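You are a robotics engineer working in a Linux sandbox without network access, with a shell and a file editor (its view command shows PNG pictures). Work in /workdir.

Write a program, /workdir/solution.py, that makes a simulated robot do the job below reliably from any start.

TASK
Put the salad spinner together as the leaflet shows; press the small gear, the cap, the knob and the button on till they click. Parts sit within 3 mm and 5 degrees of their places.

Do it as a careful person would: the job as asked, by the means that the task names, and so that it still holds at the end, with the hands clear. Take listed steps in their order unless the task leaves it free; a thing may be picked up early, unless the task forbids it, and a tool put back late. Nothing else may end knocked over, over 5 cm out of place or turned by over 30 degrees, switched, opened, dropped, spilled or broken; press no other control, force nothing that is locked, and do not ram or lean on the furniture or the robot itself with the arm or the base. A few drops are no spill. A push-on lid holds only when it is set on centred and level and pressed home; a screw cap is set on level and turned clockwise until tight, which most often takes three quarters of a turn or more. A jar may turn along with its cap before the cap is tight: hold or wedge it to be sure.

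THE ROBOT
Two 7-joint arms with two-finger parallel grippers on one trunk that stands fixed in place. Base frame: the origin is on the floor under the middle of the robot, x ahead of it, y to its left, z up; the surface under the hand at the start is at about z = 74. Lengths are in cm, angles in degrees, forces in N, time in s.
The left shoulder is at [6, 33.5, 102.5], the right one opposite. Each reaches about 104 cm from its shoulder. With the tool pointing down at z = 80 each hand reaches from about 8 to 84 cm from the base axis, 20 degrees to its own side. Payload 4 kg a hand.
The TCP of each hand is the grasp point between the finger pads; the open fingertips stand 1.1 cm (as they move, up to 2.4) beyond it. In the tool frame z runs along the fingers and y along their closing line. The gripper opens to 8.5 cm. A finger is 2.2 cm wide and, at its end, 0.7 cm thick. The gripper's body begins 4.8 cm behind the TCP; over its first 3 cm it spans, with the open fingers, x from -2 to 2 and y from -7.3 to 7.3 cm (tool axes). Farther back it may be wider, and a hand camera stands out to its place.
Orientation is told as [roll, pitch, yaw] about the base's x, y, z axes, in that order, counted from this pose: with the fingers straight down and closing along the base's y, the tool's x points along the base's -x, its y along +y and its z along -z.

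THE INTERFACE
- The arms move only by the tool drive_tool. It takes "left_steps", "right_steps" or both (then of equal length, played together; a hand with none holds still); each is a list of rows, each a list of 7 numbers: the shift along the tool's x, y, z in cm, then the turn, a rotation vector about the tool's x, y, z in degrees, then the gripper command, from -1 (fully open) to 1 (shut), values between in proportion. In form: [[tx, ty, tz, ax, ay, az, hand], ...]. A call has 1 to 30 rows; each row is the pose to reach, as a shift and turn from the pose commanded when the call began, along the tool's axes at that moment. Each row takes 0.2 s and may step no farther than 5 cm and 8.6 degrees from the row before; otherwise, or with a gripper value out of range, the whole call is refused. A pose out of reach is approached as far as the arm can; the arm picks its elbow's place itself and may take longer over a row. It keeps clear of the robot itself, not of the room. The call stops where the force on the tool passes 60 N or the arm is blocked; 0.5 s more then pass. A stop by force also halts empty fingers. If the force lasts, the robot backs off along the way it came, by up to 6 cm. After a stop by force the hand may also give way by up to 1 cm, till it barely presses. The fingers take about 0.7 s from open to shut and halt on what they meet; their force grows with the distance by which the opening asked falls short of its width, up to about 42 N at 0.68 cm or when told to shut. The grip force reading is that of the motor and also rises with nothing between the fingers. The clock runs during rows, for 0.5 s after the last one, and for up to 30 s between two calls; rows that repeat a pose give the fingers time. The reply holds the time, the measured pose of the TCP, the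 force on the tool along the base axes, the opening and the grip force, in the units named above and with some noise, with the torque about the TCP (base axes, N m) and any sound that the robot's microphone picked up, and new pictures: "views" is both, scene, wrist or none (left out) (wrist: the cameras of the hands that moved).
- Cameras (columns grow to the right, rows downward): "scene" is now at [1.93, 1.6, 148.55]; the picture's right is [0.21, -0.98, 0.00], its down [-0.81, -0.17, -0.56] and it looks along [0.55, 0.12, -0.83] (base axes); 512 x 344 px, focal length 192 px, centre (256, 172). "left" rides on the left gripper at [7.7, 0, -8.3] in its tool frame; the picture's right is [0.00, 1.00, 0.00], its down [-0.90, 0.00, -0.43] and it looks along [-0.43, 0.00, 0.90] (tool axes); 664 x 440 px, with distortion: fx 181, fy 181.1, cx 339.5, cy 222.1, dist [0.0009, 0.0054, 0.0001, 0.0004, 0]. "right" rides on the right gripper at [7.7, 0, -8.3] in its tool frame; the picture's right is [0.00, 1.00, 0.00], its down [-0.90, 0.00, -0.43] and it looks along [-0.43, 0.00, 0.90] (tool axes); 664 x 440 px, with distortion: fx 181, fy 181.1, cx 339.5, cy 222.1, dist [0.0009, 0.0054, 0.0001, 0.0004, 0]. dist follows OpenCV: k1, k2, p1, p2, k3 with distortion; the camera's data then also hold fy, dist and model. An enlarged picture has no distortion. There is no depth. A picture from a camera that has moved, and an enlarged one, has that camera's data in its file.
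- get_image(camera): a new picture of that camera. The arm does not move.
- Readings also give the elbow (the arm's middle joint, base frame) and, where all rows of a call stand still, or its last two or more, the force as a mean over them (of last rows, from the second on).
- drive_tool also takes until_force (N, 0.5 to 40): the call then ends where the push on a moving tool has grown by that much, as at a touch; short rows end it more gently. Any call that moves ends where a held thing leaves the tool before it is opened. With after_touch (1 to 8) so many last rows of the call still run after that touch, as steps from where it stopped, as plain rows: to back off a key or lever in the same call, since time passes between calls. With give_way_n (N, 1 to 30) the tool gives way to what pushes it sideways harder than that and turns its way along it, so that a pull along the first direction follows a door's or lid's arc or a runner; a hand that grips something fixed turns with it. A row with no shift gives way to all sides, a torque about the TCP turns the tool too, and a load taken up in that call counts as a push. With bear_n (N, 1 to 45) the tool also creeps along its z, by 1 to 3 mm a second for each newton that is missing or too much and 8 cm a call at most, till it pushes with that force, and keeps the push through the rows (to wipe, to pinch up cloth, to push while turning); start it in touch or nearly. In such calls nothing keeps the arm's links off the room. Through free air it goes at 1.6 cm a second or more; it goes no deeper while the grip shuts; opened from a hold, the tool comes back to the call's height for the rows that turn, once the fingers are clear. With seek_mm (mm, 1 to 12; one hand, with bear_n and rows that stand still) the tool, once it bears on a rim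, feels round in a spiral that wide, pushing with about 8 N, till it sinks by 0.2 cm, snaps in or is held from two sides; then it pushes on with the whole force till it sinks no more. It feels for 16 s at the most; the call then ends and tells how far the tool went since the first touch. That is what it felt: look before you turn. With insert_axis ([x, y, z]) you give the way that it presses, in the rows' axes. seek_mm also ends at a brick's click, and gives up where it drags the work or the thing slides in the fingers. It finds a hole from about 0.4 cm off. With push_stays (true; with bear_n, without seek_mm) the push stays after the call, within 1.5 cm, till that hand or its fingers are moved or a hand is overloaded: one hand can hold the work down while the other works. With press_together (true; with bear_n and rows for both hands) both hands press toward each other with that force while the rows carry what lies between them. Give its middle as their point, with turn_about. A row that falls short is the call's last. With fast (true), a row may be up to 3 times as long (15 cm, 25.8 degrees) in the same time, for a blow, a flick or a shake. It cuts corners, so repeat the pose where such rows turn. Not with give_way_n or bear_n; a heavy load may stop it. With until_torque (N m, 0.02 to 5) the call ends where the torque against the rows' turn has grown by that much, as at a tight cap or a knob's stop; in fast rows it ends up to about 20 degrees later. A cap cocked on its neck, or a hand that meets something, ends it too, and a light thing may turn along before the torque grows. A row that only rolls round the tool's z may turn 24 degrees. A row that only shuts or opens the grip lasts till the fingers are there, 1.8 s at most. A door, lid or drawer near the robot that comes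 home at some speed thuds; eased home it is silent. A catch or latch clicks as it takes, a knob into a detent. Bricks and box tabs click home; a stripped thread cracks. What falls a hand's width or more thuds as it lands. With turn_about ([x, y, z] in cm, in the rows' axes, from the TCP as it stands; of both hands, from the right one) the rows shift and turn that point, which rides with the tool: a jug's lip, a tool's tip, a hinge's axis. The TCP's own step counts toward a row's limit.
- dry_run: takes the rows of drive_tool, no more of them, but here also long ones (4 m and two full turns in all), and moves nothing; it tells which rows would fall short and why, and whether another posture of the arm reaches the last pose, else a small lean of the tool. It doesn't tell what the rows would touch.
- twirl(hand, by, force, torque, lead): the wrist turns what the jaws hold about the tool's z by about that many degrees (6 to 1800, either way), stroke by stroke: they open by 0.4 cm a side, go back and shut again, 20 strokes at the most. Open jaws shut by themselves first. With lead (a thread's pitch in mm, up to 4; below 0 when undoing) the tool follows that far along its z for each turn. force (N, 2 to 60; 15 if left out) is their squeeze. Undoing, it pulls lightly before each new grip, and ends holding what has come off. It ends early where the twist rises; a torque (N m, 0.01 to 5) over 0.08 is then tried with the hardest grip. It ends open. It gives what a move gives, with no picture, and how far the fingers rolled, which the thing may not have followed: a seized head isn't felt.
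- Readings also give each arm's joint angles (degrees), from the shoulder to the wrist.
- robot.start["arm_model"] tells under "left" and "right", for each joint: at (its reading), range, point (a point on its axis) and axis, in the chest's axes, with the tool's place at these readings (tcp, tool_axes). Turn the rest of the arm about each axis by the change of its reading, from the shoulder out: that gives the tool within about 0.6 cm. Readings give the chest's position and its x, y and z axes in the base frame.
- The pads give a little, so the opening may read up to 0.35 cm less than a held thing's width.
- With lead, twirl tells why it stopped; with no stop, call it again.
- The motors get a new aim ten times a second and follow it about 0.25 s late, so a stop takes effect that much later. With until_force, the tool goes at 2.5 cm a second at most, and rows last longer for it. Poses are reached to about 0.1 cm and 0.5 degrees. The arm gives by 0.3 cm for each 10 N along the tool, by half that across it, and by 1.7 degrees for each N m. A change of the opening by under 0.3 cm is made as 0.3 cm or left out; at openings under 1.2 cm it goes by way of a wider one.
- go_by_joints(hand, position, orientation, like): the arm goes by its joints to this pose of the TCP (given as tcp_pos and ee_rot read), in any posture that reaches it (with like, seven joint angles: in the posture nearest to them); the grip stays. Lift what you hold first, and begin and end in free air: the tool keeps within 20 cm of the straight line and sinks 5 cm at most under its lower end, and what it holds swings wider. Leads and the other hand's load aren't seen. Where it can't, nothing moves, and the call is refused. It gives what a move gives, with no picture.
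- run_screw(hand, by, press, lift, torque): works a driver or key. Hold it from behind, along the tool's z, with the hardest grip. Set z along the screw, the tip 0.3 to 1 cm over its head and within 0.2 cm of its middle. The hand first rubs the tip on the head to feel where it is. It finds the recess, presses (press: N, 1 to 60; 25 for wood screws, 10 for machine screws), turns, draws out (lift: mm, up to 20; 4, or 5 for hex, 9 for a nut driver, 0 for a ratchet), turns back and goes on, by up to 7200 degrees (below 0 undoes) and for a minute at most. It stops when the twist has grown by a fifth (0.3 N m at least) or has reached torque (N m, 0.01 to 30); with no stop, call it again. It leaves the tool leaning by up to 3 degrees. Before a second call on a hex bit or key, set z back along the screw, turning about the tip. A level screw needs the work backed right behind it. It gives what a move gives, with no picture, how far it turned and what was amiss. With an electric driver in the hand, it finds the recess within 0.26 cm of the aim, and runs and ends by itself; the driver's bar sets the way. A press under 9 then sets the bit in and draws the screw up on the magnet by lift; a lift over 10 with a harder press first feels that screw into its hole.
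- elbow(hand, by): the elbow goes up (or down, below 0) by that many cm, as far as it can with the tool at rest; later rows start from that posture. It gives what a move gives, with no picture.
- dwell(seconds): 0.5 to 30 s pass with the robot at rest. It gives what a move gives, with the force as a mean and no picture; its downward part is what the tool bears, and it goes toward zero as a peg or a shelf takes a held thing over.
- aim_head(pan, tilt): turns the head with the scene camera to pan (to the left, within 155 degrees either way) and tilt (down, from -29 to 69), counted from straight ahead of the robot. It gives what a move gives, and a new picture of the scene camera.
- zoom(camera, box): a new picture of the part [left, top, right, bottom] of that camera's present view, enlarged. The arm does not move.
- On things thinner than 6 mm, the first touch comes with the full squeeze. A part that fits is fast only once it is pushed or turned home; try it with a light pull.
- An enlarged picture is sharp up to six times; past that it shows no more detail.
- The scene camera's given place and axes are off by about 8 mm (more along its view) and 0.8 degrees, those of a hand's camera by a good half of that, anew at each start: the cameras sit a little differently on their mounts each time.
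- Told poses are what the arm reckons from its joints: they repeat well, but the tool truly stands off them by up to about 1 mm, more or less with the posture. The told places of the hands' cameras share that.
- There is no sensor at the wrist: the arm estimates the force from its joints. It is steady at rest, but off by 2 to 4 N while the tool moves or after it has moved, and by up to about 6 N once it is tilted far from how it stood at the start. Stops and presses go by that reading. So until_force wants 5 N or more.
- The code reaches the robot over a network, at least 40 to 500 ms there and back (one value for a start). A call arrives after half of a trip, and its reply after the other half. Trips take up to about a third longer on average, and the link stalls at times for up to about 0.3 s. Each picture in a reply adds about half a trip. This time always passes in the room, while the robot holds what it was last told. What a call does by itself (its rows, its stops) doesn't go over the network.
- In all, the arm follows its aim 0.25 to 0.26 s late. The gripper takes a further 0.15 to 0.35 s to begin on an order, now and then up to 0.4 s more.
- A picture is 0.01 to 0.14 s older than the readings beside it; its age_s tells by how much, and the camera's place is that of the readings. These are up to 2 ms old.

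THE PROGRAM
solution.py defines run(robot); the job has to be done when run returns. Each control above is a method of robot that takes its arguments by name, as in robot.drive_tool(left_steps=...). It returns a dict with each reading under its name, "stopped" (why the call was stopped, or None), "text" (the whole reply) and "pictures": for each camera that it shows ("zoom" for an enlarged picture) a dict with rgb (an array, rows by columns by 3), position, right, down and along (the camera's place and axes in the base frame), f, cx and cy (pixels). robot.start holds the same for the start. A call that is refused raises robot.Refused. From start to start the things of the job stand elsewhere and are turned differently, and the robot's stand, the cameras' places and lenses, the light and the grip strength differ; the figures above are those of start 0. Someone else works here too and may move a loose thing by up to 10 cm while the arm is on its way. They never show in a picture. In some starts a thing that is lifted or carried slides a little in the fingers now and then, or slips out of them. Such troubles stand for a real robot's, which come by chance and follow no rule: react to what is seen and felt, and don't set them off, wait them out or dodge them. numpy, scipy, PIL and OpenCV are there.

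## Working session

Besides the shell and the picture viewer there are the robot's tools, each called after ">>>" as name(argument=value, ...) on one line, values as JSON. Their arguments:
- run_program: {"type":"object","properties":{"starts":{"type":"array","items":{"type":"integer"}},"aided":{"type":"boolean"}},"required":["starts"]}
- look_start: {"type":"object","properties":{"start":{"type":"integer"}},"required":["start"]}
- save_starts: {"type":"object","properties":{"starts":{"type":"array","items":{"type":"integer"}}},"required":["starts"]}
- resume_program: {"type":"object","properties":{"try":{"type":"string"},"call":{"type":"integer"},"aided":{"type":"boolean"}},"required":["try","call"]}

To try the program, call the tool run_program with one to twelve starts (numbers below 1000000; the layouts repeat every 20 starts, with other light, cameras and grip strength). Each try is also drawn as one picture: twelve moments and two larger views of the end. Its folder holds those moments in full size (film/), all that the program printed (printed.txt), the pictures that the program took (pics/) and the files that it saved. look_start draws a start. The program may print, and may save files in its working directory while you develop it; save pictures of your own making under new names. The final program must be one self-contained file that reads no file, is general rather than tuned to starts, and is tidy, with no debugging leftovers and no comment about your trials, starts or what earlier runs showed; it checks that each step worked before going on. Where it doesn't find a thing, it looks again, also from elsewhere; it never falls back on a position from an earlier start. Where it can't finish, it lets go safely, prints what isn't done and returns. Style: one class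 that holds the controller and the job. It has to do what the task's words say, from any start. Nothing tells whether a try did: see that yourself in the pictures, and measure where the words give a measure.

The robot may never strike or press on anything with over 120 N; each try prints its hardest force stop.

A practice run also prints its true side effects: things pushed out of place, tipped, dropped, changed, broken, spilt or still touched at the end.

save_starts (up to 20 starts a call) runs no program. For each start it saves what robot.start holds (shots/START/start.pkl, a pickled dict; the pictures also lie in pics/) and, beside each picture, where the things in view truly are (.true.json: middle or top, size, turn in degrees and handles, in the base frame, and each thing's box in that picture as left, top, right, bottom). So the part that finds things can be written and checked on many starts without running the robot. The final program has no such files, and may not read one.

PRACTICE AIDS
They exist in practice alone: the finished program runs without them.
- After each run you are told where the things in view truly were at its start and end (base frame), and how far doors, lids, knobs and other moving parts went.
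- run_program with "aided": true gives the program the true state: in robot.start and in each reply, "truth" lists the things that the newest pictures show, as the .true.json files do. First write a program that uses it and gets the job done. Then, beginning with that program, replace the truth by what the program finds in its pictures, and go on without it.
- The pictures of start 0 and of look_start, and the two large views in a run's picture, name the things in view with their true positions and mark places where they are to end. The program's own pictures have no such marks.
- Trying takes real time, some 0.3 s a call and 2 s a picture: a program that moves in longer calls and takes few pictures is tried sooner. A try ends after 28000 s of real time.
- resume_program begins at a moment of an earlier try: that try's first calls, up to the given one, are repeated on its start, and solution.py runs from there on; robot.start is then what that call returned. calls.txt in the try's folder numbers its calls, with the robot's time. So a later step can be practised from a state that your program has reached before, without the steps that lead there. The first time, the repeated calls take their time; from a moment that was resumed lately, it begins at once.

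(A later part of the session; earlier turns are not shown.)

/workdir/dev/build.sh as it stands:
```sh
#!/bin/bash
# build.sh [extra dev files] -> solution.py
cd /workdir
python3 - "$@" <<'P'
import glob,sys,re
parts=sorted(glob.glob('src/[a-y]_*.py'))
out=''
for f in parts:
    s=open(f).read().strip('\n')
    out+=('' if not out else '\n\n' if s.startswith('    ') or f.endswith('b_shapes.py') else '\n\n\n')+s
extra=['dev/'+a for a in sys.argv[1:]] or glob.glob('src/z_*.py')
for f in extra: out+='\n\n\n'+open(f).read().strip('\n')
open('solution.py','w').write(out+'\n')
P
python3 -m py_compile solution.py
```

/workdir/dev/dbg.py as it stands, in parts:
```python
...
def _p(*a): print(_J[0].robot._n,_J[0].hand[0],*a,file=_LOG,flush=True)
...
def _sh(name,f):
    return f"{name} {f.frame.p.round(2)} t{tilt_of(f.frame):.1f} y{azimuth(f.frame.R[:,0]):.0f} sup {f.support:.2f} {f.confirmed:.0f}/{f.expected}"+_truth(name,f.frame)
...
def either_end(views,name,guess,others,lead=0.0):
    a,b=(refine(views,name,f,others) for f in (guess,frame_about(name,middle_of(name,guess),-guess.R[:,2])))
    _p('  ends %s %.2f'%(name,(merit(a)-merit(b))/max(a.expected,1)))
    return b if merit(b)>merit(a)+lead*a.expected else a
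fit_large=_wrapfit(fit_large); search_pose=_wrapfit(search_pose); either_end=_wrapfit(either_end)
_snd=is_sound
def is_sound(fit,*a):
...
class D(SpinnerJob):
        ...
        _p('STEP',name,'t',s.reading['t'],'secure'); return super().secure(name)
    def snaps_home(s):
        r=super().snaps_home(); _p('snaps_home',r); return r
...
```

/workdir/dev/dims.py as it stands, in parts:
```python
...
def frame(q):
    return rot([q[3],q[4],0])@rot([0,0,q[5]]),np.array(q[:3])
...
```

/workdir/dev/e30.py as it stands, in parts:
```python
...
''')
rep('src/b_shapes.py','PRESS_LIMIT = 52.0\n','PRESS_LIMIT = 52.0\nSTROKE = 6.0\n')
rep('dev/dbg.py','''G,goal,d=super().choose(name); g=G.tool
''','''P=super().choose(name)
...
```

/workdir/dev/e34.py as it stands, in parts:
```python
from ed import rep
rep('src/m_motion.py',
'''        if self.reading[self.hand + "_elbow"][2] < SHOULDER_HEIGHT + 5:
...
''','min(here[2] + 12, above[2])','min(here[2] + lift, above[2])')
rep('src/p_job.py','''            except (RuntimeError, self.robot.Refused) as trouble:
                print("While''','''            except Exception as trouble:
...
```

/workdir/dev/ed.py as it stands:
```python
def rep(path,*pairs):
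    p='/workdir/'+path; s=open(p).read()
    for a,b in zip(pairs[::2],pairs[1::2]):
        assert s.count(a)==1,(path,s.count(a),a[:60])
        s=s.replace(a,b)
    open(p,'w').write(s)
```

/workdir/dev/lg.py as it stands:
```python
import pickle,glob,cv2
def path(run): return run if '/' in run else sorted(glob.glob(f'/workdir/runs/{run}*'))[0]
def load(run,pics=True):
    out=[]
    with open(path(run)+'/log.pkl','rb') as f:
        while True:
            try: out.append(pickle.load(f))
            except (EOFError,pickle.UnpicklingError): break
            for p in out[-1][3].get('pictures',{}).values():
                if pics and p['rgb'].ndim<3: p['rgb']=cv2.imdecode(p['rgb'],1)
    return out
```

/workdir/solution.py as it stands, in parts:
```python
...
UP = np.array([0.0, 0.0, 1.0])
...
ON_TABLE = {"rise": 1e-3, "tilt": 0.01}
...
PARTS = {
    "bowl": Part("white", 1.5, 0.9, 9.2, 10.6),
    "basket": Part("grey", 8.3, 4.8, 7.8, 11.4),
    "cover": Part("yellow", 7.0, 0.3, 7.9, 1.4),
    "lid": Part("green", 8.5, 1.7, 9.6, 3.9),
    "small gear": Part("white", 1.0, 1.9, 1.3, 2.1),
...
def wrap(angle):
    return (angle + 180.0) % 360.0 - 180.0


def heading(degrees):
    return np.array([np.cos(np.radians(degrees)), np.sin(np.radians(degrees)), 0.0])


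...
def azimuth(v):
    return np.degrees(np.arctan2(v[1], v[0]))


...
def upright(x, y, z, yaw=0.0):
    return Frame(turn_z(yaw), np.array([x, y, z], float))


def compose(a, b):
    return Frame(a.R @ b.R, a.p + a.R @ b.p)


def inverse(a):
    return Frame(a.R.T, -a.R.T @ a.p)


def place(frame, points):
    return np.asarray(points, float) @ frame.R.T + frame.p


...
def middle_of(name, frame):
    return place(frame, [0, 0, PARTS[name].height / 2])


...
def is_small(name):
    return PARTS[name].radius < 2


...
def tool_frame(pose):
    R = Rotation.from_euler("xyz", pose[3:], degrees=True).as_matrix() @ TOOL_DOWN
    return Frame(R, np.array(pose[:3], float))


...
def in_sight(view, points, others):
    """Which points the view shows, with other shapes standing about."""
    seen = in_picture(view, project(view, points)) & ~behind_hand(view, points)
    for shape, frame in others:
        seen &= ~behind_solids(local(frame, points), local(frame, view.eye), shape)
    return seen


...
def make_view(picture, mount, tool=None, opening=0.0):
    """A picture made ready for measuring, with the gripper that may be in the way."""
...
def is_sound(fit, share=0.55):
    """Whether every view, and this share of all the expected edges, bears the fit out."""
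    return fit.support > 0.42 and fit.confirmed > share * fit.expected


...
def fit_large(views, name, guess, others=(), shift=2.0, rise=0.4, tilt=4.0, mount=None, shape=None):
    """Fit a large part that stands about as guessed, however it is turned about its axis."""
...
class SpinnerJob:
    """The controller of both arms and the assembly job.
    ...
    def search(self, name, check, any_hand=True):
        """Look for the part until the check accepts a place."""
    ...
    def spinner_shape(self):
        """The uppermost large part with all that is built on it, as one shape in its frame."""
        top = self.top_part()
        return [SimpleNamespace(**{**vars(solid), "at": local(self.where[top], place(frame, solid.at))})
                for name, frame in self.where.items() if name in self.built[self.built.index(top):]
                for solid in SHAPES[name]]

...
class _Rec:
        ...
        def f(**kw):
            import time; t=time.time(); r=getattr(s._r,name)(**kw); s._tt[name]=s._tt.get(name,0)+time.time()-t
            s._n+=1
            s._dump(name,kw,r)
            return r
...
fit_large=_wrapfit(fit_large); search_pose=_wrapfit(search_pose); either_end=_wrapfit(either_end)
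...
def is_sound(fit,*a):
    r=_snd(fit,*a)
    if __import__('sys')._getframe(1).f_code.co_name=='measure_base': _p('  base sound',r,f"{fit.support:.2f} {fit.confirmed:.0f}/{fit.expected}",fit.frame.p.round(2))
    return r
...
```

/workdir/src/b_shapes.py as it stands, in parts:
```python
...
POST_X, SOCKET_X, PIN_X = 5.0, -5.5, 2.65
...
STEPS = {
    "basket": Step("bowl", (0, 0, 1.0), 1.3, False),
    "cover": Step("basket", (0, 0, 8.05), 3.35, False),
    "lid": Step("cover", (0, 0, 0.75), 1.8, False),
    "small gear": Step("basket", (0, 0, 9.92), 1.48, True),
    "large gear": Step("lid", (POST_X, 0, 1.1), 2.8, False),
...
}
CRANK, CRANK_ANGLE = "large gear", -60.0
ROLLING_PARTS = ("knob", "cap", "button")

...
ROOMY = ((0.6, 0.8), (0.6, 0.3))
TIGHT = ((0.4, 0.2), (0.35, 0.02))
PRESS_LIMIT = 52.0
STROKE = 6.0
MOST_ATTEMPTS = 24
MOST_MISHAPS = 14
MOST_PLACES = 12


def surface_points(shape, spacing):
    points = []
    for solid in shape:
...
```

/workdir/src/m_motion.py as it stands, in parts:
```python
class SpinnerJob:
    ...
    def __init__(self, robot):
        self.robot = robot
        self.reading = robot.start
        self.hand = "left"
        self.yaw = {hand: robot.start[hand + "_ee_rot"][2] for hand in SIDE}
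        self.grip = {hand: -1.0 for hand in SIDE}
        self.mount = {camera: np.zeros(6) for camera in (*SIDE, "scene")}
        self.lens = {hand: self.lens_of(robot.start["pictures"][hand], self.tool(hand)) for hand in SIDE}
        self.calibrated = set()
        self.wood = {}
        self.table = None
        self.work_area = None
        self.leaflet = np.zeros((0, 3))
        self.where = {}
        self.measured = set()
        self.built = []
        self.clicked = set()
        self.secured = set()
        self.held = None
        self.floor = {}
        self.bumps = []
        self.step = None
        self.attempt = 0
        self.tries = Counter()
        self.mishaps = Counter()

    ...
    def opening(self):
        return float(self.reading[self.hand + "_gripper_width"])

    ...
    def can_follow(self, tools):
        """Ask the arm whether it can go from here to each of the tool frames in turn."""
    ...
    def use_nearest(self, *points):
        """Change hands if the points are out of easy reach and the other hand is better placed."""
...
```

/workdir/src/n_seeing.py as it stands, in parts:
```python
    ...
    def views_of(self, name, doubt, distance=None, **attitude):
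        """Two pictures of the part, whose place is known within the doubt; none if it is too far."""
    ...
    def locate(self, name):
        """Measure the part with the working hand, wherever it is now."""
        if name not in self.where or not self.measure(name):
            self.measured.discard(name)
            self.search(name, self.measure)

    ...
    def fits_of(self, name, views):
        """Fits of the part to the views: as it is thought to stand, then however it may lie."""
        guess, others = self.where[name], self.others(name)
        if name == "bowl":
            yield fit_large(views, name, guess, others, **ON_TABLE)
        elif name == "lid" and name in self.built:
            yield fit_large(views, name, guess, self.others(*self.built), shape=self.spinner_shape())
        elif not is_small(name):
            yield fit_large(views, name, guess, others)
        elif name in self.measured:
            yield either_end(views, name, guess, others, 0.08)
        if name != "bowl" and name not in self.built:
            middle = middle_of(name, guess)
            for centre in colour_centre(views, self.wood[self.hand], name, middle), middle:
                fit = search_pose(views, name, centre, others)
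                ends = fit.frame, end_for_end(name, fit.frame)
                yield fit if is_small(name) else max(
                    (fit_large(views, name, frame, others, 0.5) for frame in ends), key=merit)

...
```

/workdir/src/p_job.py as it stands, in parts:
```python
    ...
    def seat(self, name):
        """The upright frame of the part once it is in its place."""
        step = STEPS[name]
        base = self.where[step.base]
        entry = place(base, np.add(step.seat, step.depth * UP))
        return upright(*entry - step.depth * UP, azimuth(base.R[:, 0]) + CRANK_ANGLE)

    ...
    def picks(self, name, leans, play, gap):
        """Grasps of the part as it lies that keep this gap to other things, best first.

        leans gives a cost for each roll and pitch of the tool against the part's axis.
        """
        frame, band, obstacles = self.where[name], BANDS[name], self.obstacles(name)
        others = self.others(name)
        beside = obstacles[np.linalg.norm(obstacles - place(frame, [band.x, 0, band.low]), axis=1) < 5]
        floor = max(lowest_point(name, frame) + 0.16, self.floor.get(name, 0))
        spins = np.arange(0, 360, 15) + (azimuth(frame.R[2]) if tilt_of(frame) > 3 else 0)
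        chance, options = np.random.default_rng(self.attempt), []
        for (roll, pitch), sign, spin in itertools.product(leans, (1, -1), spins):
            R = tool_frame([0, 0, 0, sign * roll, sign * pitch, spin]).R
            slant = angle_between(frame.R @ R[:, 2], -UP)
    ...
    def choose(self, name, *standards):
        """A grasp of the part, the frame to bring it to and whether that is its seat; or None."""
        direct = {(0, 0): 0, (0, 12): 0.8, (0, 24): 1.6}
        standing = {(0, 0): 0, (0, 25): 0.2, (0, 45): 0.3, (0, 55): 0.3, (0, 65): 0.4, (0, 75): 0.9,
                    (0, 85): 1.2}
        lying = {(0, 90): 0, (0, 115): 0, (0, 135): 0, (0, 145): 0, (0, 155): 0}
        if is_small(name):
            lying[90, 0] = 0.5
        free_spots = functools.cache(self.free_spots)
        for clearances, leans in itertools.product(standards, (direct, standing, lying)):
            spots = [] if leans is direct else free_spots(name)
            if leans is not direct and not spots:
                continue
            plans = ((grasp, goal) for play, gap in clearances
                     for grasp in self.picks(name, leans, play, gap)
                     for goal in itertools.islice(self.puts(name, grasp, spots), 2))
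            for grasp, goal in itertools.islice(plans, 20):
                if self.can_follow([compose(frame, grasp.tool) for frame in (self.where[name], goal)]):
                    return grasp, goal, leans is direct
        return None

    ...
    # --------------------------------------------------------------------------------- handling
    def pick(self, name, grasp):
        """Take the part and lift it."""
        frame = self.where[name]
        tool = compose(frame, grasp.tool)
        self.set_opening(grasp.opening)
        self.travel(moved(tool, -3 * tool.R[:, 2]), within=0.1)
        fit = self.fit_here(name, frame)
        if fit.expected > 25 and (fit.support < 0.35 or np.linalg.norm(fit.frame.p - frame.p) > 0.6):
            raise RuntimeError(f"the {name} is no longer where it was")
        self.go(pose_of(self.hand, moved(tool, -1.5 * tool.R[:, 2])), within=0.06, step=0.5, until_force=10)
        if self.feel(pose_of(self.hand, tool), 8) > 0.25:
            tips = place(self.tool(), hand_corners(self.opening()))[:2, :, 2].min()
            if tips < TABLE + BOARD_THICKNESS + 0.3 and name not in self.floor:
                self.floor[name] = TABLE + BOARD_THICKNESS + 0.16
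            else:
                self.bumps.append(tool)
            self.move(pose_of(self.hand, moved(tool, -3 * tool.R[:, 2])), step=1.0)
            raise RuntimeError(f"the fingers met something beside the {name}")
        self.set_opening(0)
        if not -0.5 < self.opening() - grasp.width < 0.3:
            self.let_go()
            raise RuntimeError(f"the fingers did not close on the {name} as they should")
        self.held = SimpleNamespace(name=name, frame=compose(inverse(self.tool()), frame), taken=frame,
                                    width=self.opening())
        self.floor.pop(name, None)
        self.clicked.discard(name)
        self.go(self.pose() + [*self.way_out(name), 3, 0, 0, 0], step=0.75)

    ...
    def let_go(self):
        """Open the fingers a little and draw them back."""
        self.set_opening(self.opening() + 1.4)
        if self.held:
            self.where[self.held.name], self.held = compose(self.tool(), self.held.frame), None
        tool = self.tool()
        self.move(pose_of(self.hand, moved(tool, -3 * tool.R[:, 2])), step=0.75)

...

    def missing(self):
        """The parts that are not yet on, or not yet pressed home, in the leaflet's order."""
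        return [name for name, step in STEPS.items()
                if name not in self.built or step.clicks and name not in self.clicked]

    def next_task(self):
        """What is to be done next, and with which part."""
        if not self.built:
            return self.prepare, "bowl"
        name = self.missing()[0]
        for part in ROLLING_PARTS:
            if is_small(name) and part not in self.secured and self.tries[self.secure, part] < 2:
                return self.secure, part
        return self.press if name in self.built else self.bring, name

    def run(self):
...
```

>>> run_program(starts=[902368,256044,600,602,603,615], aided=true)

```text
start 902368: the program ran to its end; ended at 1143 s after 528 calls; force stops 0; side effects: none; picture: runs/034_start902368/film.png
truly, at the start (base frame, cm): spinner bowl middle [60.0, 1.2, 79.3], turned -102.0 degrees; spinner basket middle [36.5, 18.4, 79.7], turned 111.0 degrees; basket cover middle [56.6, 24.3, 74.7], turned -93.0 degrees; spinner lid middle [60.6, -22.9, 75.9], turned -88.0 degrees; large gear middle [42.4, -34.1, 75.8], turned 150.0 degrees; small gear middle [37.2, -11.3, 75.1], turned 136.0 degrees; gear cap middle [40.7, -18.1, 75.4], turned 29.0 degrees; crank knob middle [33.6, -15.0, 75.7], turned -21.0 degrees; brake button middle [38.4, -23.0, 75.8], turned -63.0 degrees; prep board middle [39.6, -26.5, 74.3], turned -90.0 degrees
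truly, at the end (base frame, cm): spinner bowl middle [60.1, 1.2, 79.3], turned -102.0 degrees; spinner basket middle [60.2, 1.3, 80.7], turned 68.0 degrees; basket cover middle [60.1, 1.2, 83.8], turned -154.0 degrees; spinner lid middle [60.1, 1.2, 85.8], turned 93.0 degrees; large gear middle [59.7, 6.2, 86.1], turned 32.0 degrees; small gear middle [60.2, 1.3, 86.0], turned 157.0 degrees; gear cap middle [59.8, 6.2, 87.6], turned 18.0 degrees; crank knob middle [62.0, 7.6, 87.5], turned -101.0 degrees; brake button middle [60.4, -4.3, 86.1], turned -17.0 degrees; checked tea towel middle [71.7, 53.5, 76.4], its own corners [[75.3, 48.5, 74.1], [59.6, 55.3, 74.1], [64.2, 46.8, 74.1], [90.3, 60.0, 74.1]], 17% lying open; prep board middle [39.6, -26.5, 74.3], turned -90.0 degrees
Trying again: the spinner is no longer where it was
Trying again: the spinner is no longer where it was
The salad spinner is assembled.

start 256044: the program ran to its end; ended at 1952 s after 954 calls; force stops 0; side effects: none; picture: runs/034_start256044/film.png
truly, at the start (base frame, cm): spinner bowl middle [63.8, -0.5, 79.3], turned -78.0 degrees; spinner basket middle [46.1, 31.1, 79.7], turned 15.0 degrees; basket cover middle [66.6, 22.0, 74.7], turned -89.0 degrees; spinner lid middle [73.6, -34.2, 75.9], turned -85.0 degrees; large gear middle [47.0, -37.9, 75.8], turned 94.0 degrees; small gear middle [51.8, -20.4, 75.4], turned -112.0 degrees; gear cap middle [34.9, -39.1, 74.7], turned 73.0 degrees; crank knob middle [34.4, -24.6, 75.0], turned 146.0 degrees; brake button middle [39.0, -32.0, 75.8], turned 35.0 degrees; prep board middle [44.5, -26.5, 74.3], turned -90.0 degrees; spinner leaflet middle [86.3, 1.0, 87.3], turned -89.0 degrees
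truly, at the end (base frame, cm): spinner bowl middle [63.9, -0.4, 79.3], turned -78.0 degrees; spinner basket middle [64.0, -0.4, 80.7], turned -33.0 degrees; basket cover middle [64.0, -0.3, 83.8], turned -152.0 degrees; spinner lid middle [63.9, -0.3, 85.8], turned 109.0 degrees; large gear middle [62.3, 4.5, 86.1], turned 45.0 degrees; small gear middle [64.0, -0.4, 86.0], turned -4.0 degrees; gear cap middle [62.3, 4.4, 87.6], turned 16.0 degrees; crank knob middle [64.2, 6.3, 87.5], turned -176.0 degrees; brake button middle [65.7, -5.5, 86.1], turned 88.0 degrees; checked tea towel middle [76.7, 53.5, 76.4], its own corners [[80.3, 48.5, 74.1], [64.6, 55.3, 74.1], [69.2, 46.8, 74.1], [95.3, 60.0, 74.1]], 17% lying open; prep board middle [44.5, -26.5, 74.3], turned -90.0 degrees
Trying again: a move was stopped: stopped in row 7 (left hand): the held thing left the tool; the commanded pose is now the measured one
Trying again: the basket is no longer where it was
Trying again: the spinner is no longer where it was
Trying again: the lid was not found
Trying again: the lid was not found
Trying again: a move was stopped: stopped in row 12 (right hand): the held thing left the tool; the commanded pose is now the measured one
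Trying again: the spinner is no longer where it was
Trying again: the lid was not found
Trying again: the lid was not found
The salad spinner is assembled.

start 600: the program ran to its end; ended at 1117 s after 526 calls; force stops 0; side effects: none; picture: runs/034_start600/film.png
truly, at the start (base frame, cm): spinner bowl middle [56.9, 6.9, 79.3], turned -91.0 degrees; spinner basket middle [45.2, 40.2, 79.7], turned 58.0 degrees; basket cover middle [65.5, 30.0, 74.7], turned 0.0 degrees; spinner lid middle [64.3, -14.0, 75.9], turned -90.0 degrees; large gear middle [46.5, -28.5, 75.8], turned -119.0 degrees; small gear middle [45.3, -6.9, 75.7], turned 121.0 degrees; gear cap middle [39.1, -8.4, 75.1], turned -161.0 degrees; crank knob middle [42.9, -14.3, 75.7], turned -33.0 degrees; brake button middle [37.3, -29.6, 75.1], turned 107.0 degrees; prep board middle [45.4, -18.3, 74.3], turned -95.0 degrees
truly, at the end (base frame, cm): spinner bowl middle [57.0, 6.9, 79.3], turned -91.0 degrees; spinner basket middle [57.1, 6.9, 80.7], turned -15.0 degrees; basket cover middle [57.1, 6.9, 83.8], turned -57.0 degrees; spinner lid middle [57.0, 7.0, 85.8], turned 99.0 degrees; large gear middle [56.2, 11.9, 86.1], turned 42.0 degrees; small gear middle [57.1, 6.9, 86.0], turned 159.0 degrees; gear cap middle [56.2, 11.9, 87.6], turned -91.0 degrees; crank knob middle [58.2, 13.7, 87.5], turned 69.0 degrees; brake button middle [57.8, 1.5, 86.1], turned 165.0 degrees; checked tea towel middle [76.7, 63.5, 76.4], its own corners [[80.3, 58.5, 74.1], [64.6, 65.3, 74.1], [69.2, 56.8, 74.1], [95.3, 70.0, 74.1]], 17% lying open
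Trying again: the spinner is no longer where it was
Trying again: the spinner is no longer where it was
The salad spinner is assembled.

start 602: the program ran to its end; ended at 1227 s after 493 calls; force stops 0; side effects: none; picture: runs/034_start602/film.png
truly, at the start (base frame, cm): spinner bowl middle [55.3, 12.9, 79.3], turned -98.0 degrees; spinner basket middle [40.2, 35.7, 79.7], turned -74.0 degrees; basket cover middle [60.5, 39.6, 74.7], turned -180.0 degrees; spinner lid middle [65.7, -17.4, 75.9], turned -94.0 degrees; large gear middle [39.8, -23.4, 75.8], turned 147.0 degrees; small gear middle [40.2, -8.0, 75.7], turned 50.0 degrees; gear cap middle [33.5, -15.2, 75.2], turned -155.0 degrees; crank knob middle [50.9, -2.2, 75.0], turned -146.0 degrees; brake button middle [42.5, -13.8, 75.8], turned -98.0 degrees; prep board middle [40.6, -17.9, 74.3], turned -86.0 degrees; spinner leaflet middle [81.5, 18.6, 87.3], turned -91.0 degrees
truly, at the end (base frame, cm): spinner bowl middle [55.4, 12.9, 79.3], turned -98.0 degrees; spinner basket middle [55.5, 12.9, 80.7], turned -141.0 degrees; basket cover middle [55.5, 12.9, 83.8], turned 113.0 degrees; spinner lid middle [55.4, 12.8, 85.8], turned -45.0 degrees; large gear middle [59.0, 9.2, 86.1], turned -106.0 degrees; small gear middle [55.5, 12.9, 86.0], turned 32.0 degrees; gear cap middle [58.9, 9.2, 87.6], turned -28.0 degrees; crank knob middle [58.2, 6.7, 87.5], turned -148.0 degrees; brake button middle [51.5, 16.7, 86.1], turned -34.0 degrees; checked tea towel middle [71.7, 63.5, 76.4], its own corners [[75.3, 58.5, 74.1], [59.6, 65.3, 74.1], [64.2, 56.8, 74.1], [90.3, 70.0, 74.1]], 17% lying open
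Trying again: the spinner is no longer where it was
Trying again: the spinner is no longer where it was
The salad spinner is assembled.

start 603: the program ran to its end; ended at 992 s after 508 calls; force stops 0; side effects: none; picture: runs/034_start603/film.png
truly, at the start (base frame, cm): spinner bowl middle [57.7, -5.3, 79.3], turned -86.0 degrees; spinner basket middle [44.0, 20.3, 79.7], turned 36.0 degrees; basket cover middle [65.7, 17.6, 74.7], turned -91.0 degrees; spinner lid middle [62.7, -29.9, 75.9], turned -92.0 degrees; large gear middle [43.9, -37.8, 75.8], turned -84.0 degrees; small gear middle [37.4, -30.0, 75.7], turned 108.0 degrees; gear cap middle [37.1, -40.9, 75.1], turned -140.0 degrees; crank knob middle [48.6, -26.6, 75.7], turned -2.0 degrees; brake button middle [42.8, -28.0, 75.8], turned -107.0 degrees; prep board middle [43.1, -30.8, 74.3], turned -84.0 degrees
truly, at the end (base frame, cm): spinner bowl middle [57.8, -5.4, 79.3], turned -86.0 degrees; spinner basket middle [57.9, -5.4, 80.7], turned -16.0 degrees; basket cover middle [58.0, -5.5, 83.8], turned -159.0 degrees; spinner lid middle [57.8, -5.4, 85.8], turned 58.0 degrees; large gear middle [60.5, -1.2, 86.1], turned -4.0 degrees; small gear middle [57.9, -5.4, 86.0], turned 164.0 degrees; gear cap middle [60.5, -1.2, 87.6], turned 2.0 degrees; crank knob middle [63.1, -1.3, 87.5], turned 36.0 degrees; brake button middle [54.9, -10.1, 86.1], turned -53.0 degrees; prep board middle [43.1, -30.8, 74.3], turned -84.0 degrees; checked tea towel middle [76.7, 48.5, 76.4], its own corners [[80.4, 43.5, 74.1], [64.6, 50.3, 74.1], [69.2, 41.8, 74.1], [95.3, 55.0, 74.1]], 17% lying open
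Trying again: the spinner is no longer where it was
Trying again: the spinner is no longer where it was
The salad spinner is assembled.

start 615: the program ran to its end; ended at 1213 s after 575 calls; force stops 0; side effects: none; picture: runs/034_start615/film.png
truly, at the start (base frame, cm): spinner bowl middle [55.9, 7.5, 79.3], turned 16.0 degrees; spinner basket middle [46.4, 30.4, 79.7], turned 91.0 degrees; basket cover middle [65.6, 35.8, 74.7], turned -174.0 degrees; spinner lid middle [64.2, -20.2, 75.9], turned -90.0 degrees; large gear middle [48.1, -26.7, 75.8], turned -62.0 degrees; small gear middle [49.0, -11.8, 75.7], turned 156.0 degrees; gear cap middle [38.6, -24.5, 75.4], turned 159.0 degrees; crank knob middle [48.7, -17.7, 75.7], turned 30.0 degrees; brake button middle [43.0, -17.8, 75.8], turned 50.0 degrees; prep board middle [44.5, -21.5, 74.3], turned -90.0 degrees
truly, at the end (base frame, cm): spinner bowl middle [56.1, 7.5, 79.3], turned 16.0 degrees; spinner basket middle [56.1, 7.5, 80.7], turned 33.0 degrees; basket cover middle [56.2, 7.5, 83.8], turned 114.0 degrees; spinner lid middle [56.0, 7.5, 85.8], turned 100.0 degrees; large gear middle [55.1, 12.4, 86.1], turned 35.0 degrees; small gear middle [56.1, 7.5, 86.0], turned -143.0 degrees; gear cap middle [55.2, 12.4, 87.6], turned 151.0 degrees; crank knob middle [57.3, 13.9, 87.5], turned -102.0 degrees; brake button middle [57.0, 2.1, 86.1], turned 100.0 degrees; checked tea towel middle [76.7, 58.5, 76.4], its own corners [[80.4, 53.4, 74.1], [64.6, 60.2, 74.1], [69.3, 51.8, 74.1], [95.3, 64.9, 74.1]], 17% lying open
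Trying again: the spinner is no longer where it was
Trying again: the spinner is no longer where it was
The salad spinner is assembled.
```

```bash
cd /workdir; grep -n "INJECT belief" runs/034_start256044/trace.txt; awk '/INJECT belief cap/{f=1} f' runs/034_start256044/trace.txt | grep -v "ends\|scan" | head -24 | cut -c1-170; echo; grep -h "INJECT off\|snaps_home" runs/034_*/trace.txt | awk '{print $3,$4}' | sort | uniq -c; grep -h "secure" -A12 runs/034_*/trace.txt | grep "plan knob stage" | cut -c1-170
```

```text
131:319 r INJECT belief cap
257:708 l INJECT belief button
319 r INJECT belief cap
319 r STEP cap t 613.8
324 r either_end cap [ 34.86 -39.06  75.49] t180.0 y163 sup 0.88 308/350 err [-0.04  0.04  0.04] T180 
327 r plan cap stage t90 pick [  35.  -38.   77.   -0.  -25. -122.] put [ 60. -38.  76.   0.  65. -93.] tips [-0.04  0.14  0.84] p155 h0.60 o1.2 3.5s 3 dry
331 r here cap [ 34.86 -39.05  75.47] t179.9 y163 sup 0.89 186/208 err [-0.04  0.05  0.02] T180 d [ 0.01 -0.01  0.02] w 3.44
333 r feel left 0.06 F [0.4, -2.6, 1.4] 
338 r held cap [ 59.94 -36.64  78.12] t90.4 y177 sup 0.81 159/195 err [-0.12  0.11  0.02] T90 d [ 0.07 -0.06  0.03] w 2.16
340 r feel left 0.88 F [1.2, -0.4, 0.0] 
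345 r STEP cap t 669.2
350 r either_end cap [ 59.99 -36.79  75.23] t89.9 y-179 sup 0.11 31/181 err [-0.62  0.36  0.13] T88 
350 r search_pose cap [ 60.49 -37.05  75.04] t87.2 y-2 sup 0.77 165/201 err [-0.08  0.1  -0.03] T88 
353 r plan cap stage t0 pick [ 61. -35.  77.  -0. -22. -93.] put [ 60. -28.  76.   0.  65. -82.] tips [0.04 0.55 1.15] p65 h1.05 o1.2 4.4s 3 dry
358 r here cap [ 60.46 -37.09  75.04] t87.3 y-2 sup 0.91 110/121 err [-0.1   0.06 -0.02] T88 d [-0.04 -0.02  0.01] w 3.56
361 r feel left 0.04 F [-0.7, -2.0, 3.0] 
366 r held cap [ 59.91 -25.93  76.91] t0.1 y12 sup 0.87 94/108 err [-0.09  0.08 -0.04] T0 d [-0.07 -0.06  0.08] w 2.21
368 r feel left 0.90 F [1.1, 0.3, -0.3] 
373 r STEP cap t 725.2
379 r either_end cap [ 60.   -26.01  74.  ] t0.1 y12 sup 0.88 162/182 err [-0.01  0.09  0.05] T0 
380 r plan cap seat pick [  60.  -25.   77.    0.  -24. -108.] put [ 70.   4.  90.   0. -24. -10.] tips [0.  0.  0.7] p-24 h0.60 o1.2 0.7s 1 dry
384 r   base sound False 0.17 127/711 [69.99 -0.55 84.19]
384 r MISHAP RuntimeError: the spinner is no longer where it was @ ['bring', 'bring', 'bring', 'measure_base'] [22.7, 53.7, -41.0, 49.5, 54.3, 75.3, 113.1]
386 r STEP cap t 755.2
392 r fit_large lid [71.94 -0.7  83.08] t4.3 y87 sup 0.16 151/773 err [ 8.18 -0.27 -0.78] T0 
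402 l fit_large lid [64.2  -0.13 84.61] t2.8 y109 sup 0.32 356/890 err [0.26 0.18 0.76] T0 

     24 INJECT off
      8 snaps_home False
171 r plan knob stage t90 pick [  43.  -14.   77.    0.    0. -127.] put [ 60. -18.  77.  -0.   0. -24.] tips [-0.39 -0.58  1.25] p-90 h1.50 o1.2 4.9s 3 dry
168 r plan knob stage t0 pick [  49.  -27.   78.    0.  -25. -178.] put [ 58. -34.  76.  -0.  65. -88.] tips [0.4  0.01 1.15] p65 h1.50 o1.2 4.3s 3 dry
214 r plan knob stage t90 pick [  49.  -18.   77.    0.   -0. -146.] put [ 60. -20.  77.   0.   0. -46.] tips [-0.6  -0.36  1.25] p-90 h1.50 o1.2 4.6s 3 dry
173 r plan knob stage t0 pick [  34.  -15.   78.    0.  -25. -109.] put [ 56. -22.  76.  -0.  65. -75.] tips [0.11 0.38 1.15] p65 h1.50 o1.2 4.7s 3 dry
```

```bash
cd /workdir; awk '/INJECT belief cap/{f=1} f' runs/034_start256044/trace.txt | grep -v "ends" | sed -n '22,72p' | cut -c1-150; grep -n "mount" runs/034_start256044/trace.txt | cut -c1-200
```

```text
386 r STEP cap t 755.2
392 r fit_large lid [71.94 -0.7  83.08] t4.3 y87 sup 0.16 151/773 err [ 8.18 -0.27 -0.78] T0 
397 l scan lid [[66.2, 0.2, 83.8], [75.6, -3.6, 83.8]] [63.9, -0.4, 85.8]
402 l fit_large lid [64.2  -0.13 84.61] t2.8 y109 sup 0.32 356/890 err [0.26 0.18 0.76] T0 
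407 l survey lid:2/12.0 cover:0 baske:3/31.2 bowl:3/64.9 knob:3/0.5 butto:1/0.4 cap:1/1.0 large:3/36.8 small:3/35.3 leaf 76.0
410 l scan lid [[66.2, 0.2, 83.8], [75.6, -3.6, 83.8]] [63.9, -0.4, 85.8]
415 r scan lid [[65.8, -2.7, 83.8]] [63.9, -0.4, 85.8]
420 r fit_large lid [65.43 -2.58 81.84] t2.2 y106 sup 0.18 187/880 err [ 1.59 -2.22 -2.01] T0 
423 r scan lid [[66.0, -3.0, 83.8]] [63.9, -0.4, 85.8]
428 l scan lid [] [63.9, -0.4, 85.8]
433 r scan lid [] [63.9, -0.4, 85.8]
438 l scan lid [[51.6, -3.2, 83.8], [59.6, 3.1, 83.8]] [63.9, -0.4, 85.8]
442 l fit_large lid [51.98 -3.91 83.62] t2.9 y-60 sup 0.12 126/879 err [-12.    -3.56  -0.23] T0 
447 l fit_large lid [59.68  2.38 82.76] t6.0 y43 sup 0.17 167/878 err [-4.08  2.93 -1.1 ] T0 
450 l scan lid [] [63.9, -0.4, 85.8]
452 l scan lid [] [63.9, -0.4, 85.8]
457 r scan lid [] [63.9, -0.4, 85.8]
462 l scan lid [] [63.9, -0.4, 85.8]
462 l MISHAP RuntimeError: the lid was not found @ ['bring', 'bring', 'bring', 'locate', 'search'] [-67.5, 18.2, -43.7, 110.5, 14.5, 57.5, 87.7]
464 l STEP cap t 933.5
469 l fit_large lid [69.17 -0.09 83.66] t3.5 y43 sup 0.20 180/867 err [ 5.35  0.39 -0.19] T0 
474 r scan lid [[65.3, -1.9, 83.8]] [63.9, -0.4, 85.8]
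479 r fit_large lid [63.99 -0.42 83.76] t2.8 y113 sup 0.41 482/975 err [ 0.15 -0.09 -0.09] T0 
484 r survey lid:2/12.0 cover:0 baske:3/31.2 bowl:3/60.5 knob:3/0.5 butto:1/0.4 cap:1/1.0 large:3/36.8 small:3/35.5 leaf 76.0
487 r scan lid [[67.2, -4.2, 83.8]] [63.9, -0.4, 85.8]
492 r fit_large lid [69.23 -5.1  82.96] t5.3 y-8 sup 0.12 142/907 err [ 5.21 -4.57 -0.9 ] T0 
495 r scan lid [[65.8, -2.5, 83.8]] [63.9, -0.4, 85.8]
497 r scan lid [[65.8, -3.0, 83.8]] [63.9, -0.4, 85.8]
502 l scan lid [] [63.9, -0.4, 85.8]
507 r scan lid [] [63.9, -0.4, 85.8]
509 r scan lid [[61.9, -4.4, 83.8]] [63.9, -0.4, 85.8]
514 r fit_large lid [63.68 -2.33 82.13] t3.4 y128 sup 0.22 187/795 err [-0.3  -2.   -1.72] T0 
517 r scan lid [] [63.9, -0.4, 85.8]
522 l scan lid [] [63.9, -0.4, 85.8]
527 r scan lid [] [63.9, -0.4, 85.8]
532 l scan lid [] [63.9, -0.4, 85.8]
532 l MISHAP RuntimeError: the lid was not found @ ['bring', 'bring', 'bring', 'locate', 'search'] [-67.4, 17.9, -43.6, 110.8, 14.5, 56.9, 87.8]
534 l STEP cap t 1080.3
540 l fit_large lid [69.36 -0.28 85.66] t10.0 y-162 sup 0.21 194/925 err [5.77 0.25 1.78] T0 
545 r scan lid [[65.2, -1.9, 83.8]] [63.9, -0.4, 85.8]
550 r fit_large lid [63.83 -0.32 83.86] t0.2 y110 sup 0.81 629/758 err [-0.07  0.08  0.01] T0 
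556 r either_end cap [ 60.   -26.01  73.97] t0.1 y12 sup 0.89 179/198 err [-0.    0.09  0.02] T0 
557 r plan cap seat pick [  60.  -26.   77.    0.  -12. -108.] put [ 62.   5.  90.   0. -12. -26.] tips [0.   0.   0.48] p-12 h0.85 o1.2 0.6s 1 dry
561 r   base sound True 0.68 478/656 [63.8  -0.33 83.85]
561 r fit_large large gear [62.19  4.44 84.98] t0.3 y49 sup 0.73 150/193 err [-0.12  0.13  0.03] T0 
561 r   base sound True 0.73 150/193 [62.19  4.44 84.98]
565 r here cap [ 59.98 -26.01  73.97] t0.1 y12 sup 0.93 116/125 err [-0.02  0.09  0.02] T0 d [-0.01 -0.02 -0.  ] w 3.28
567 r feel left 0.04 F [-2.0, -1.7, 1.6] 
569 r INJECT off [-0.14  0.01  0.  ]
572 r held cap [62.13  4.42 90.23] t0.9 y94 sup 0.87 86/98 err [-0.06  0.13 -0.02] T1 d [ 0.07 -0.02 -0.05] w 2.16
573 r   spinner 0.82/477 [ 0.03 -0.01 -0.01]
3:24 r fit_large lid [ 73.53 -34.09  74.  ] t0.0 y-85 sup 0.76 2003/2394 err [-0.07  0.11  0.05] T0 mount [-0.08 -0.16 -0.1 ] [-0.1  -0.09  0.53]
5:43 l fit_large cover [66.57 21.96 74.  ] t0.0 y0 sup 0.96 841/866 err [-0.03 -0.04 -0.  ] T0 mount [ 0.08 -0.49  0.25] [-0.06  0.05  0.03]
```

```bash
cd /workdir/dev; ./build.sh; cat > t40.py <<'E'
import sys,re,time,glob; sys.path.insert(0,'/workdir')
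import lg,numpy as np
from solution import *
TN={'bowl':'spinner bowl','basket':'spinner basket','cover':'basket cover','lid':'spinner lid','small gear':'small gear','large gear':'large gear','cap':'gear cap','knob':'crank knob','button':'brake button'}
def load(run):
    L=lg.load(run,pics=False); M={}
    for l in open(lg.path(run)+'/trace.txt'):
        m=re.search(r'^\d+ (\w) .*mount \[(.*?)\] \[(.*?)\]',l)
        if m: M['left' if m[1]=='l' else 'right']=np.r_[np.radians(np.array(m[2].split(),float)),np.array(m[3].split(),float)]
    Z={};T={};last=None
    for n,name,kw,r in L:
        for t in r.get('truth',[]): T[t['name']]=t
        if 'left_tcp_pos' in r: last=r
        if name=='zoom' and kw['camera'] in M:
            h=kw['camera']; Z[n]=(r['pictures']['zoom'],M[h],tool_frame([*last[h+'_tcp_pos'],*last[h+'_ee_rot']]),last[h+'_gripper_width'],dict(T))
    return Z
def view(Z,n):
    p,m,t,w,T=Z[n]; return make_view({**p,'rgb':cv2.imdecode(p['rgb'],1)},m,t,w)
def true(T,name):
    t=T[TN[name]]; return upright(*t['centre'][:2],t['centre'][2]-PARTS[name].height/2,t['yaw'])
def job(T,built):
    j=SpinnerJob.__new__(SpinnerJob); j.where={n:true(T,n) for n in built}; j.built=list(built); j.measured=set(built); j.held=None; return j
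if __name__=='__main__':
    run='034_start256044'; Z=load(run); rng=np.random.default_rng(0)
    ns=[int(l.split()[0]) for l in open(lg.path(run)+'/trace.txt') if 'fit_large lid' in l and int(l.split()[0])>380]
    for n in ns:
        a=max(k for k in Z if k<n); V=[view(Z,a),view(Z,n)]; T=Z[n][4]
        built=[b for b in ['bowl','basket','cover','lid','small gear','large gear','cap','knob'] if b=='bowl' or T[TN[b]]['centre'][2]>80]
        j=job(T,built); tr=j.where['lid']; shape=j.spinner_shape()
        vis=[in_sight(v,place(tr,[9.6*heading(a)+2.3*UP for a in range(0,360,10)]),[]).mean().round(1) for v in V]
        out=[]
        for kw in (dict(),dict(shift=4,rise=.1,tilt=.5),dict(shift=6,rise=.1,tilt=.5)):
            s=''
            for d in (1,2.5,3.5,4.5):
                g=upright(*(tr.p+d*heading(n*37+d*100))); f=fit_large(V,'lid',g,shape=shape,**kw)
                ok=np.linalg.norm(f.frame.p-tr.p)<.4 and abs(wrap(azimuth(f.frame.R[:,0])-azimuth(tr.R[:,0])))<2
                s+=('Y' if is_sound(f) else 'y') if ok else ('!' if is_sound(f) else '.')
            out.append(s)
        print(n,len(built),vis,out,flush=True)
E
timeout 570 python3 t40.py
```

```text
392 6 [np.float64(1.0), np.float64(0.9)] ['Y...', 'YYYY', 'YYYY']
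402 6 [np.float64(1.0), np.float64(0.9)] ['Y...', 'YYYY', 'YYYY']
420 6 [np.float64(0.9), np.float64(1.0)] ['Yy..', 'YYYY', 'YYYY']
442 6 [np.float64(0.6), np.float64(0.6)] ['Y...', 'YYYY', 'YYYY']
447 6 [np.float64(0.7), np.float64(0.7)] ['Y...', 'YYY.', 'YYYY']
469 6 [np.float64(0.8), np.float64(0.9)] ['Y...', 'YYY.', 'YYYY']
479 6 [np.float64(0.9), np.float64(1.0)] ['Y...', 'YYYY', 'YYYY']
492 6 [np.float64(0.7), np.float64(0.7)] ['Yy..', 'YYY.', 'YYYY']
514 6 [np.float64(0.8), np.float64(0.8)] ['YY..', 'YY..', 'YYYY']
540 6 [np.float64(1.0), np.float64(0.9)] ['Y...', 'YYY.', 'YYYY']
550 6 [np.float64(0.6), np.float64(1.0)] ['YY..', 'YYY.', 'YYYY']
728 8 [np.float64(0.5), np.float64(0.7)] ['YY..', 'YYY.', 'YYYY']
736 8 [np.float64(0.6), np.float64(0.9)] ['YY..', 'YYY.', 'YYYY']
749 8 [np.float64(0.6), np.float64(0.8)] ['Yy..', 'YYY.', 'YYYY']
765 8 [np.float64(0.6), np.float64(0.7)] ['YY..', 'YYYY', 'YYYY']
794 8 [np.float64(1.0), np.float64(0.8)] ['YY..', 'YYYY', 'YYYY']
804 8 [np.float64(0.8), np.float64(0.9)] ['Y...', 'YYY.', 'YYY.']
817 8 [np.float64(0.7), np.float64(0.8)] ['Y...', 'YY..', 'YYYY']
836 8 [np.float64(0.9), np.float64(1.0)] ['Y...', 'YYY.', 'YYYY']
858 8 [np.float64(1.0), np.float64(1.0)] ['Y...', 'YYYY', 'YYYY']
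868 8 [np.float64(0.9), np.float64(1.0)] ['Y...', 'YYYY', 'YYYY']
881 8 [np.float64(0.9), np.float64(1.0)] ['Y...', 'YYY.', 'YYYY']
892 8 [np.float64(1.0), np.float64(0.9)] ['Y...', 'YYY.', 'YYYY']
903 8 [np.float64(0.9), np.float64(1.0)] ['YY..', 'YYY.', 'YYYY']
```

```bash
cd /workdir/dev; python3 - <<'E'
from ed import rep
rep('src/n_seeing.py',
'''        guess, others = self.where[name], self.others(name)
        if name == "bowl":
            yield fit_large(views, name, guess, others, **ON_TABLE)
        elif name == "lid" and name in self.built:
            yield fit_large(views, name, guess, self.others(*self.built), shape=self.spinner_shape())
        elif not is_small(name):
            yield fit_large(views, name, guess, others)
        elif name in self.measured:
            yield either_end(views, name, guess, others, 0.08)
        if name != "bowl" and name not in self.built:
            middle = middle_of(name, guess)
''','''        guess, others, shape = self.where[name], self.others(name), None
        if name == "bowl":
            yield fit_large(views, name, guess, others, **ON_TABLE)
            return
        if name == "lid" and name in self.built:
            others, shape = self.others(*self.built), self.spinner_shape()
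        if not is_small(name):
            yield fit_large(views, name, guess, others, shape=shape)
        elif name in self.measured:
            yield either_end(views, name, guess, others, 0.08)
        if name in self.built:
            yield fit_large(views, name, guess, others, shift=6, rise=0.1, tilt=0.5, shape=shape)
        else:
            middle = middle_of(name, guess)
''')
rep('src/m_motion.py',
'''        self.secured = set()
''','''        self.secured = set()
        self.crank_is_set = False
''')
rep('src/b_shapes.py',
'''CRANK, CRANK_ANGLE = "large gear", -60.0
''','''CRANK, CRANK_ANGLE, CRANK_LEEWAY = "large gear", -60.0, 2.8
''',
'''TIGHT = ((0.4, 0.2), (0.35, 0.02))
''','''TIGHT = ((0.4, 0.2), (0.35, 0.02))

# The cost of each roll and pitch of the tool against a part's axis: for a grasp that can take the
# part to its seat, for one that can stand it up, and for one that can only lay it down.
DIRECT = {(0, 0): 0, (0, 12): 0.8, (0, 24): 1.6}
STANDING = {(0, 0): 0, (0, 25): 0.2, (0, 45): 0.3, (0, 55): 0.3, (0, 65): 0.4, (0, 75): 0.9, (0, 85): 1.2}
LYING = {(0, 90): 0, (0, 115): 0, (0, 135): 0, (0, 145): 0, (0, 155): 0}
BY_THE_ENDS = {(90, 0): 0.5}

''')
rep('src/p_job.py',
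'''        direct = {(0, 0): 0, (0, 12): 0.8, (0, 24): 1.6}
        standing = {(0, 0): 0, (0, 25): 0.2, (0, 45): 0.3, (0, 55): 0.3, (0, 65): 0.4, (0, 75): 0.9,
                    (0, 85): 1.2}
        lying = {(0, 90): 0, (0, 115): 0, (0, 135): 0, (0, 145): 0, (0, 155): 0}
        if is_small(name):
            lying[90, 0] = 0.5
''','''        lying = {**LYING, **BY_THE_ENDS} if is_small(name) else LYING
''',
'(direct, standing, lying)','(DIRECT, STANDING, lying)',
'[] if leans is direct else','[] if leans is DIRECT else',
'if leans is not direct and','if leans is not DIRECT and',
'return grasp, goal, leans is direct','return grasp, goal, leans is DIRECT',
'''        """Grasps of the part as it lies that keep this gap to other things, best first.

        leans gives a cost for each roll and pitch of the tool against the part's axis.
        """
''','''        """Grasps of the part as it lies that keep this gap to other things, best first."""
''',
'''    def pick(self, name, grasp):
        """Take the part and lift it."""
''','''    def pinch(self, name, grasp):
        """Close the fingers on the part."""
''',
'''        self.held = SimpleNamespace(name=name, frame=compose(inverse(self.tool()), frame), taken=frame,
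                                    width=self.opening())
''','''
    def pick(self, name, grasp):
        """Take the part and lift it."""
        self.pinch(name, grasp)
        self.held = SimpleNamespace(name=name, frame=compose(inverse(self.tool()), self.where[name]),
                                    taken=self.where[name], width=self.opening())
''',
'''    def missing(self):
        """The parts that are not yet on, or not yet pressed home, in the leaflet's order."""
        return [name for name, step in STEPS.items()
                if name not in self.built or step.clicks and name not in self.clicked]
''','''    def set_crank(self, name):
        """Check the crank's angle; if the pressing has turned it, pinch its knob back into place."""
        self.use_nearest(self.where["lid"].p)
        self.locate("lid")
        views, wanted = self.views_of(name, 1.5), self.seat(name).R[:, 0]
        fits = [refine(views, part, self.where[part], self.others(part)) for part in ("cap", "knob") if views]
        if not fits or not all(map(is_sound, fits)):
            raise RuntimeError("the crank could not be measured")
        cap, knob = middle_of("cap", fits[0].frame), middle_of("knob", fits[1].frame)
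        self.crank_is_set = abs(wrap(azimuth(knob - cap) - azimuth(wanted))) < CRANK_LEEWAY
        if self.crank_is_set:
            return
        goal = self.where["knob"] = upright(*(cap + PIN_X * wanted)[:2], self.where["knob"].p[2])
        for grasp in self.picks("knob", DIRECT, 0.8, 0.3):
            tool = compose(goal, grasp.tool)
            if abs(tool.R[:, 1] @ wanted) < 0.6 and self.can_follow([tool]):
                self.pinch("knob", grasp)
                self.let_go()
                return
        self.mishaps[name, self.hand] += 2
        raise RuntimeError("there is no way to turn the crank")

    def missing(self):
        """The parts that are not yet on, pressed home or set right, in the leaflet's order."""
        names = [name for name, step in STEPS.items()
                 if name not in self.built or step.clicks and name not in self.clicked]
        return names if names or self.crank_is_set else [CRANK]
''',
'''        return self.press if name in self.built else self.bring, name
''','''        if name not in self.built:
            return self.bring, name
        return self.set_crank if name == CRANK else self.press, name
''')
rep('dev/dbg.py',
'''    def snaps_home(s):''','''    def set_crank(s,name):
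        _p('STEP',name,'t',s.reading['t'],'crank'); T=s.robot._T
        try: super().set_crank(name)
        finally: _p('crank set',s.crank_is_set,'true err now',wrap(T['large gear']['yaw']-T['spinner lid']['yaw']+60) if T else '')
    def snaps_home(s):''',
'''_snd=is_sound''','''_rf=refine; _cr=[]
def refine(views,name,*a,**k):
    f=_rf(views,name,*a,**k)
    fr=__import__('sys')._getframe(1)
    if fr.f_code.co_name=='set_crank':
        _cr.append(middle_of(name,f.frame)); T=_J[0].robot._T
        _p('  crank',_sh(name,f),'' if name=='cap' else 'ANGLE %.1f true %s'%(wrap(azimuth(_cr[-1]-_cr[-2])-azimuth(_J[0].seat(CRANK).R[:,0])),wrap(T['large gear']['yaw']-T['spinner lid']['yaw']+60) if T else ''))
    return f
_snd=is_sound''')
E
cat > inj_c.py <<'E'
_D=D
class D(_D):
    _done=False
    def set_crank(s,name):
        if not s._done:
            s._done=True; global CRANK_ANGLE
            rng=np.random.default_rng(int(abs(s.where['bowl'].p[1])*1000)); d=rng.choice([-1,1])*rng.uniform(4.5,8)
            CRANK_ANGLE+=d; k=s.where['knob']; _p('INJECT crank',round(d,1))
            try: super().set_crank(name)
            finally: CRANK_ANGLE-=d; s.crank_is_set=False; s.where['knob']=k
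            return
        return super().set_crank(name)
E
./build.sh rec.py dbg.py inj_c.py; sed -n '/^CRANK,/,/^MOST_PLACES/p' ../solution.py
```

```text
CRANK, CRANK_ANGLE, CRANK_LEEWAY = "large gear", -60.0, 2.8
ROLLING_PARTS = ("knob", "cap", "button")

# The play beside each pad and the gap to other things that a grasp is to leave, in order of choice.
ROOMY = ((0.6, 0.8), (0.6, 0.3))
TIGHT = ((0.4, 0.2), (0.35, 0.02))

# The cost of each roll and pitch of the tool against a part's axis: for a grasp that can take the
# part to its seat, for one that can stand it up, and for one that can only lay it down.
DIRECT = {(0, 0): 0, (0, 12): 0.8, (0, 24): 1.6}
STANDING = {(0, 0): 0, (0, 25): 0.2, (0, 45): 0.3, (0, 55): 0.3, (0, 65): 0.4, (0, 75): 0.9, (0, 85): 1.2}
LYING = {(0, 90): 0, (0, 115): 0, (0, 135): 0, (0, 145): 0, (0, 155): 0}
BY_THE_ENDS = {(90, 0): 0.5}

PRESS_LIMIT = 52.0
STROKE = 6.0
MOST_ATTEMPTS = 24
MOST_MISHAPS = 14
MOST_PLACES = 12
```

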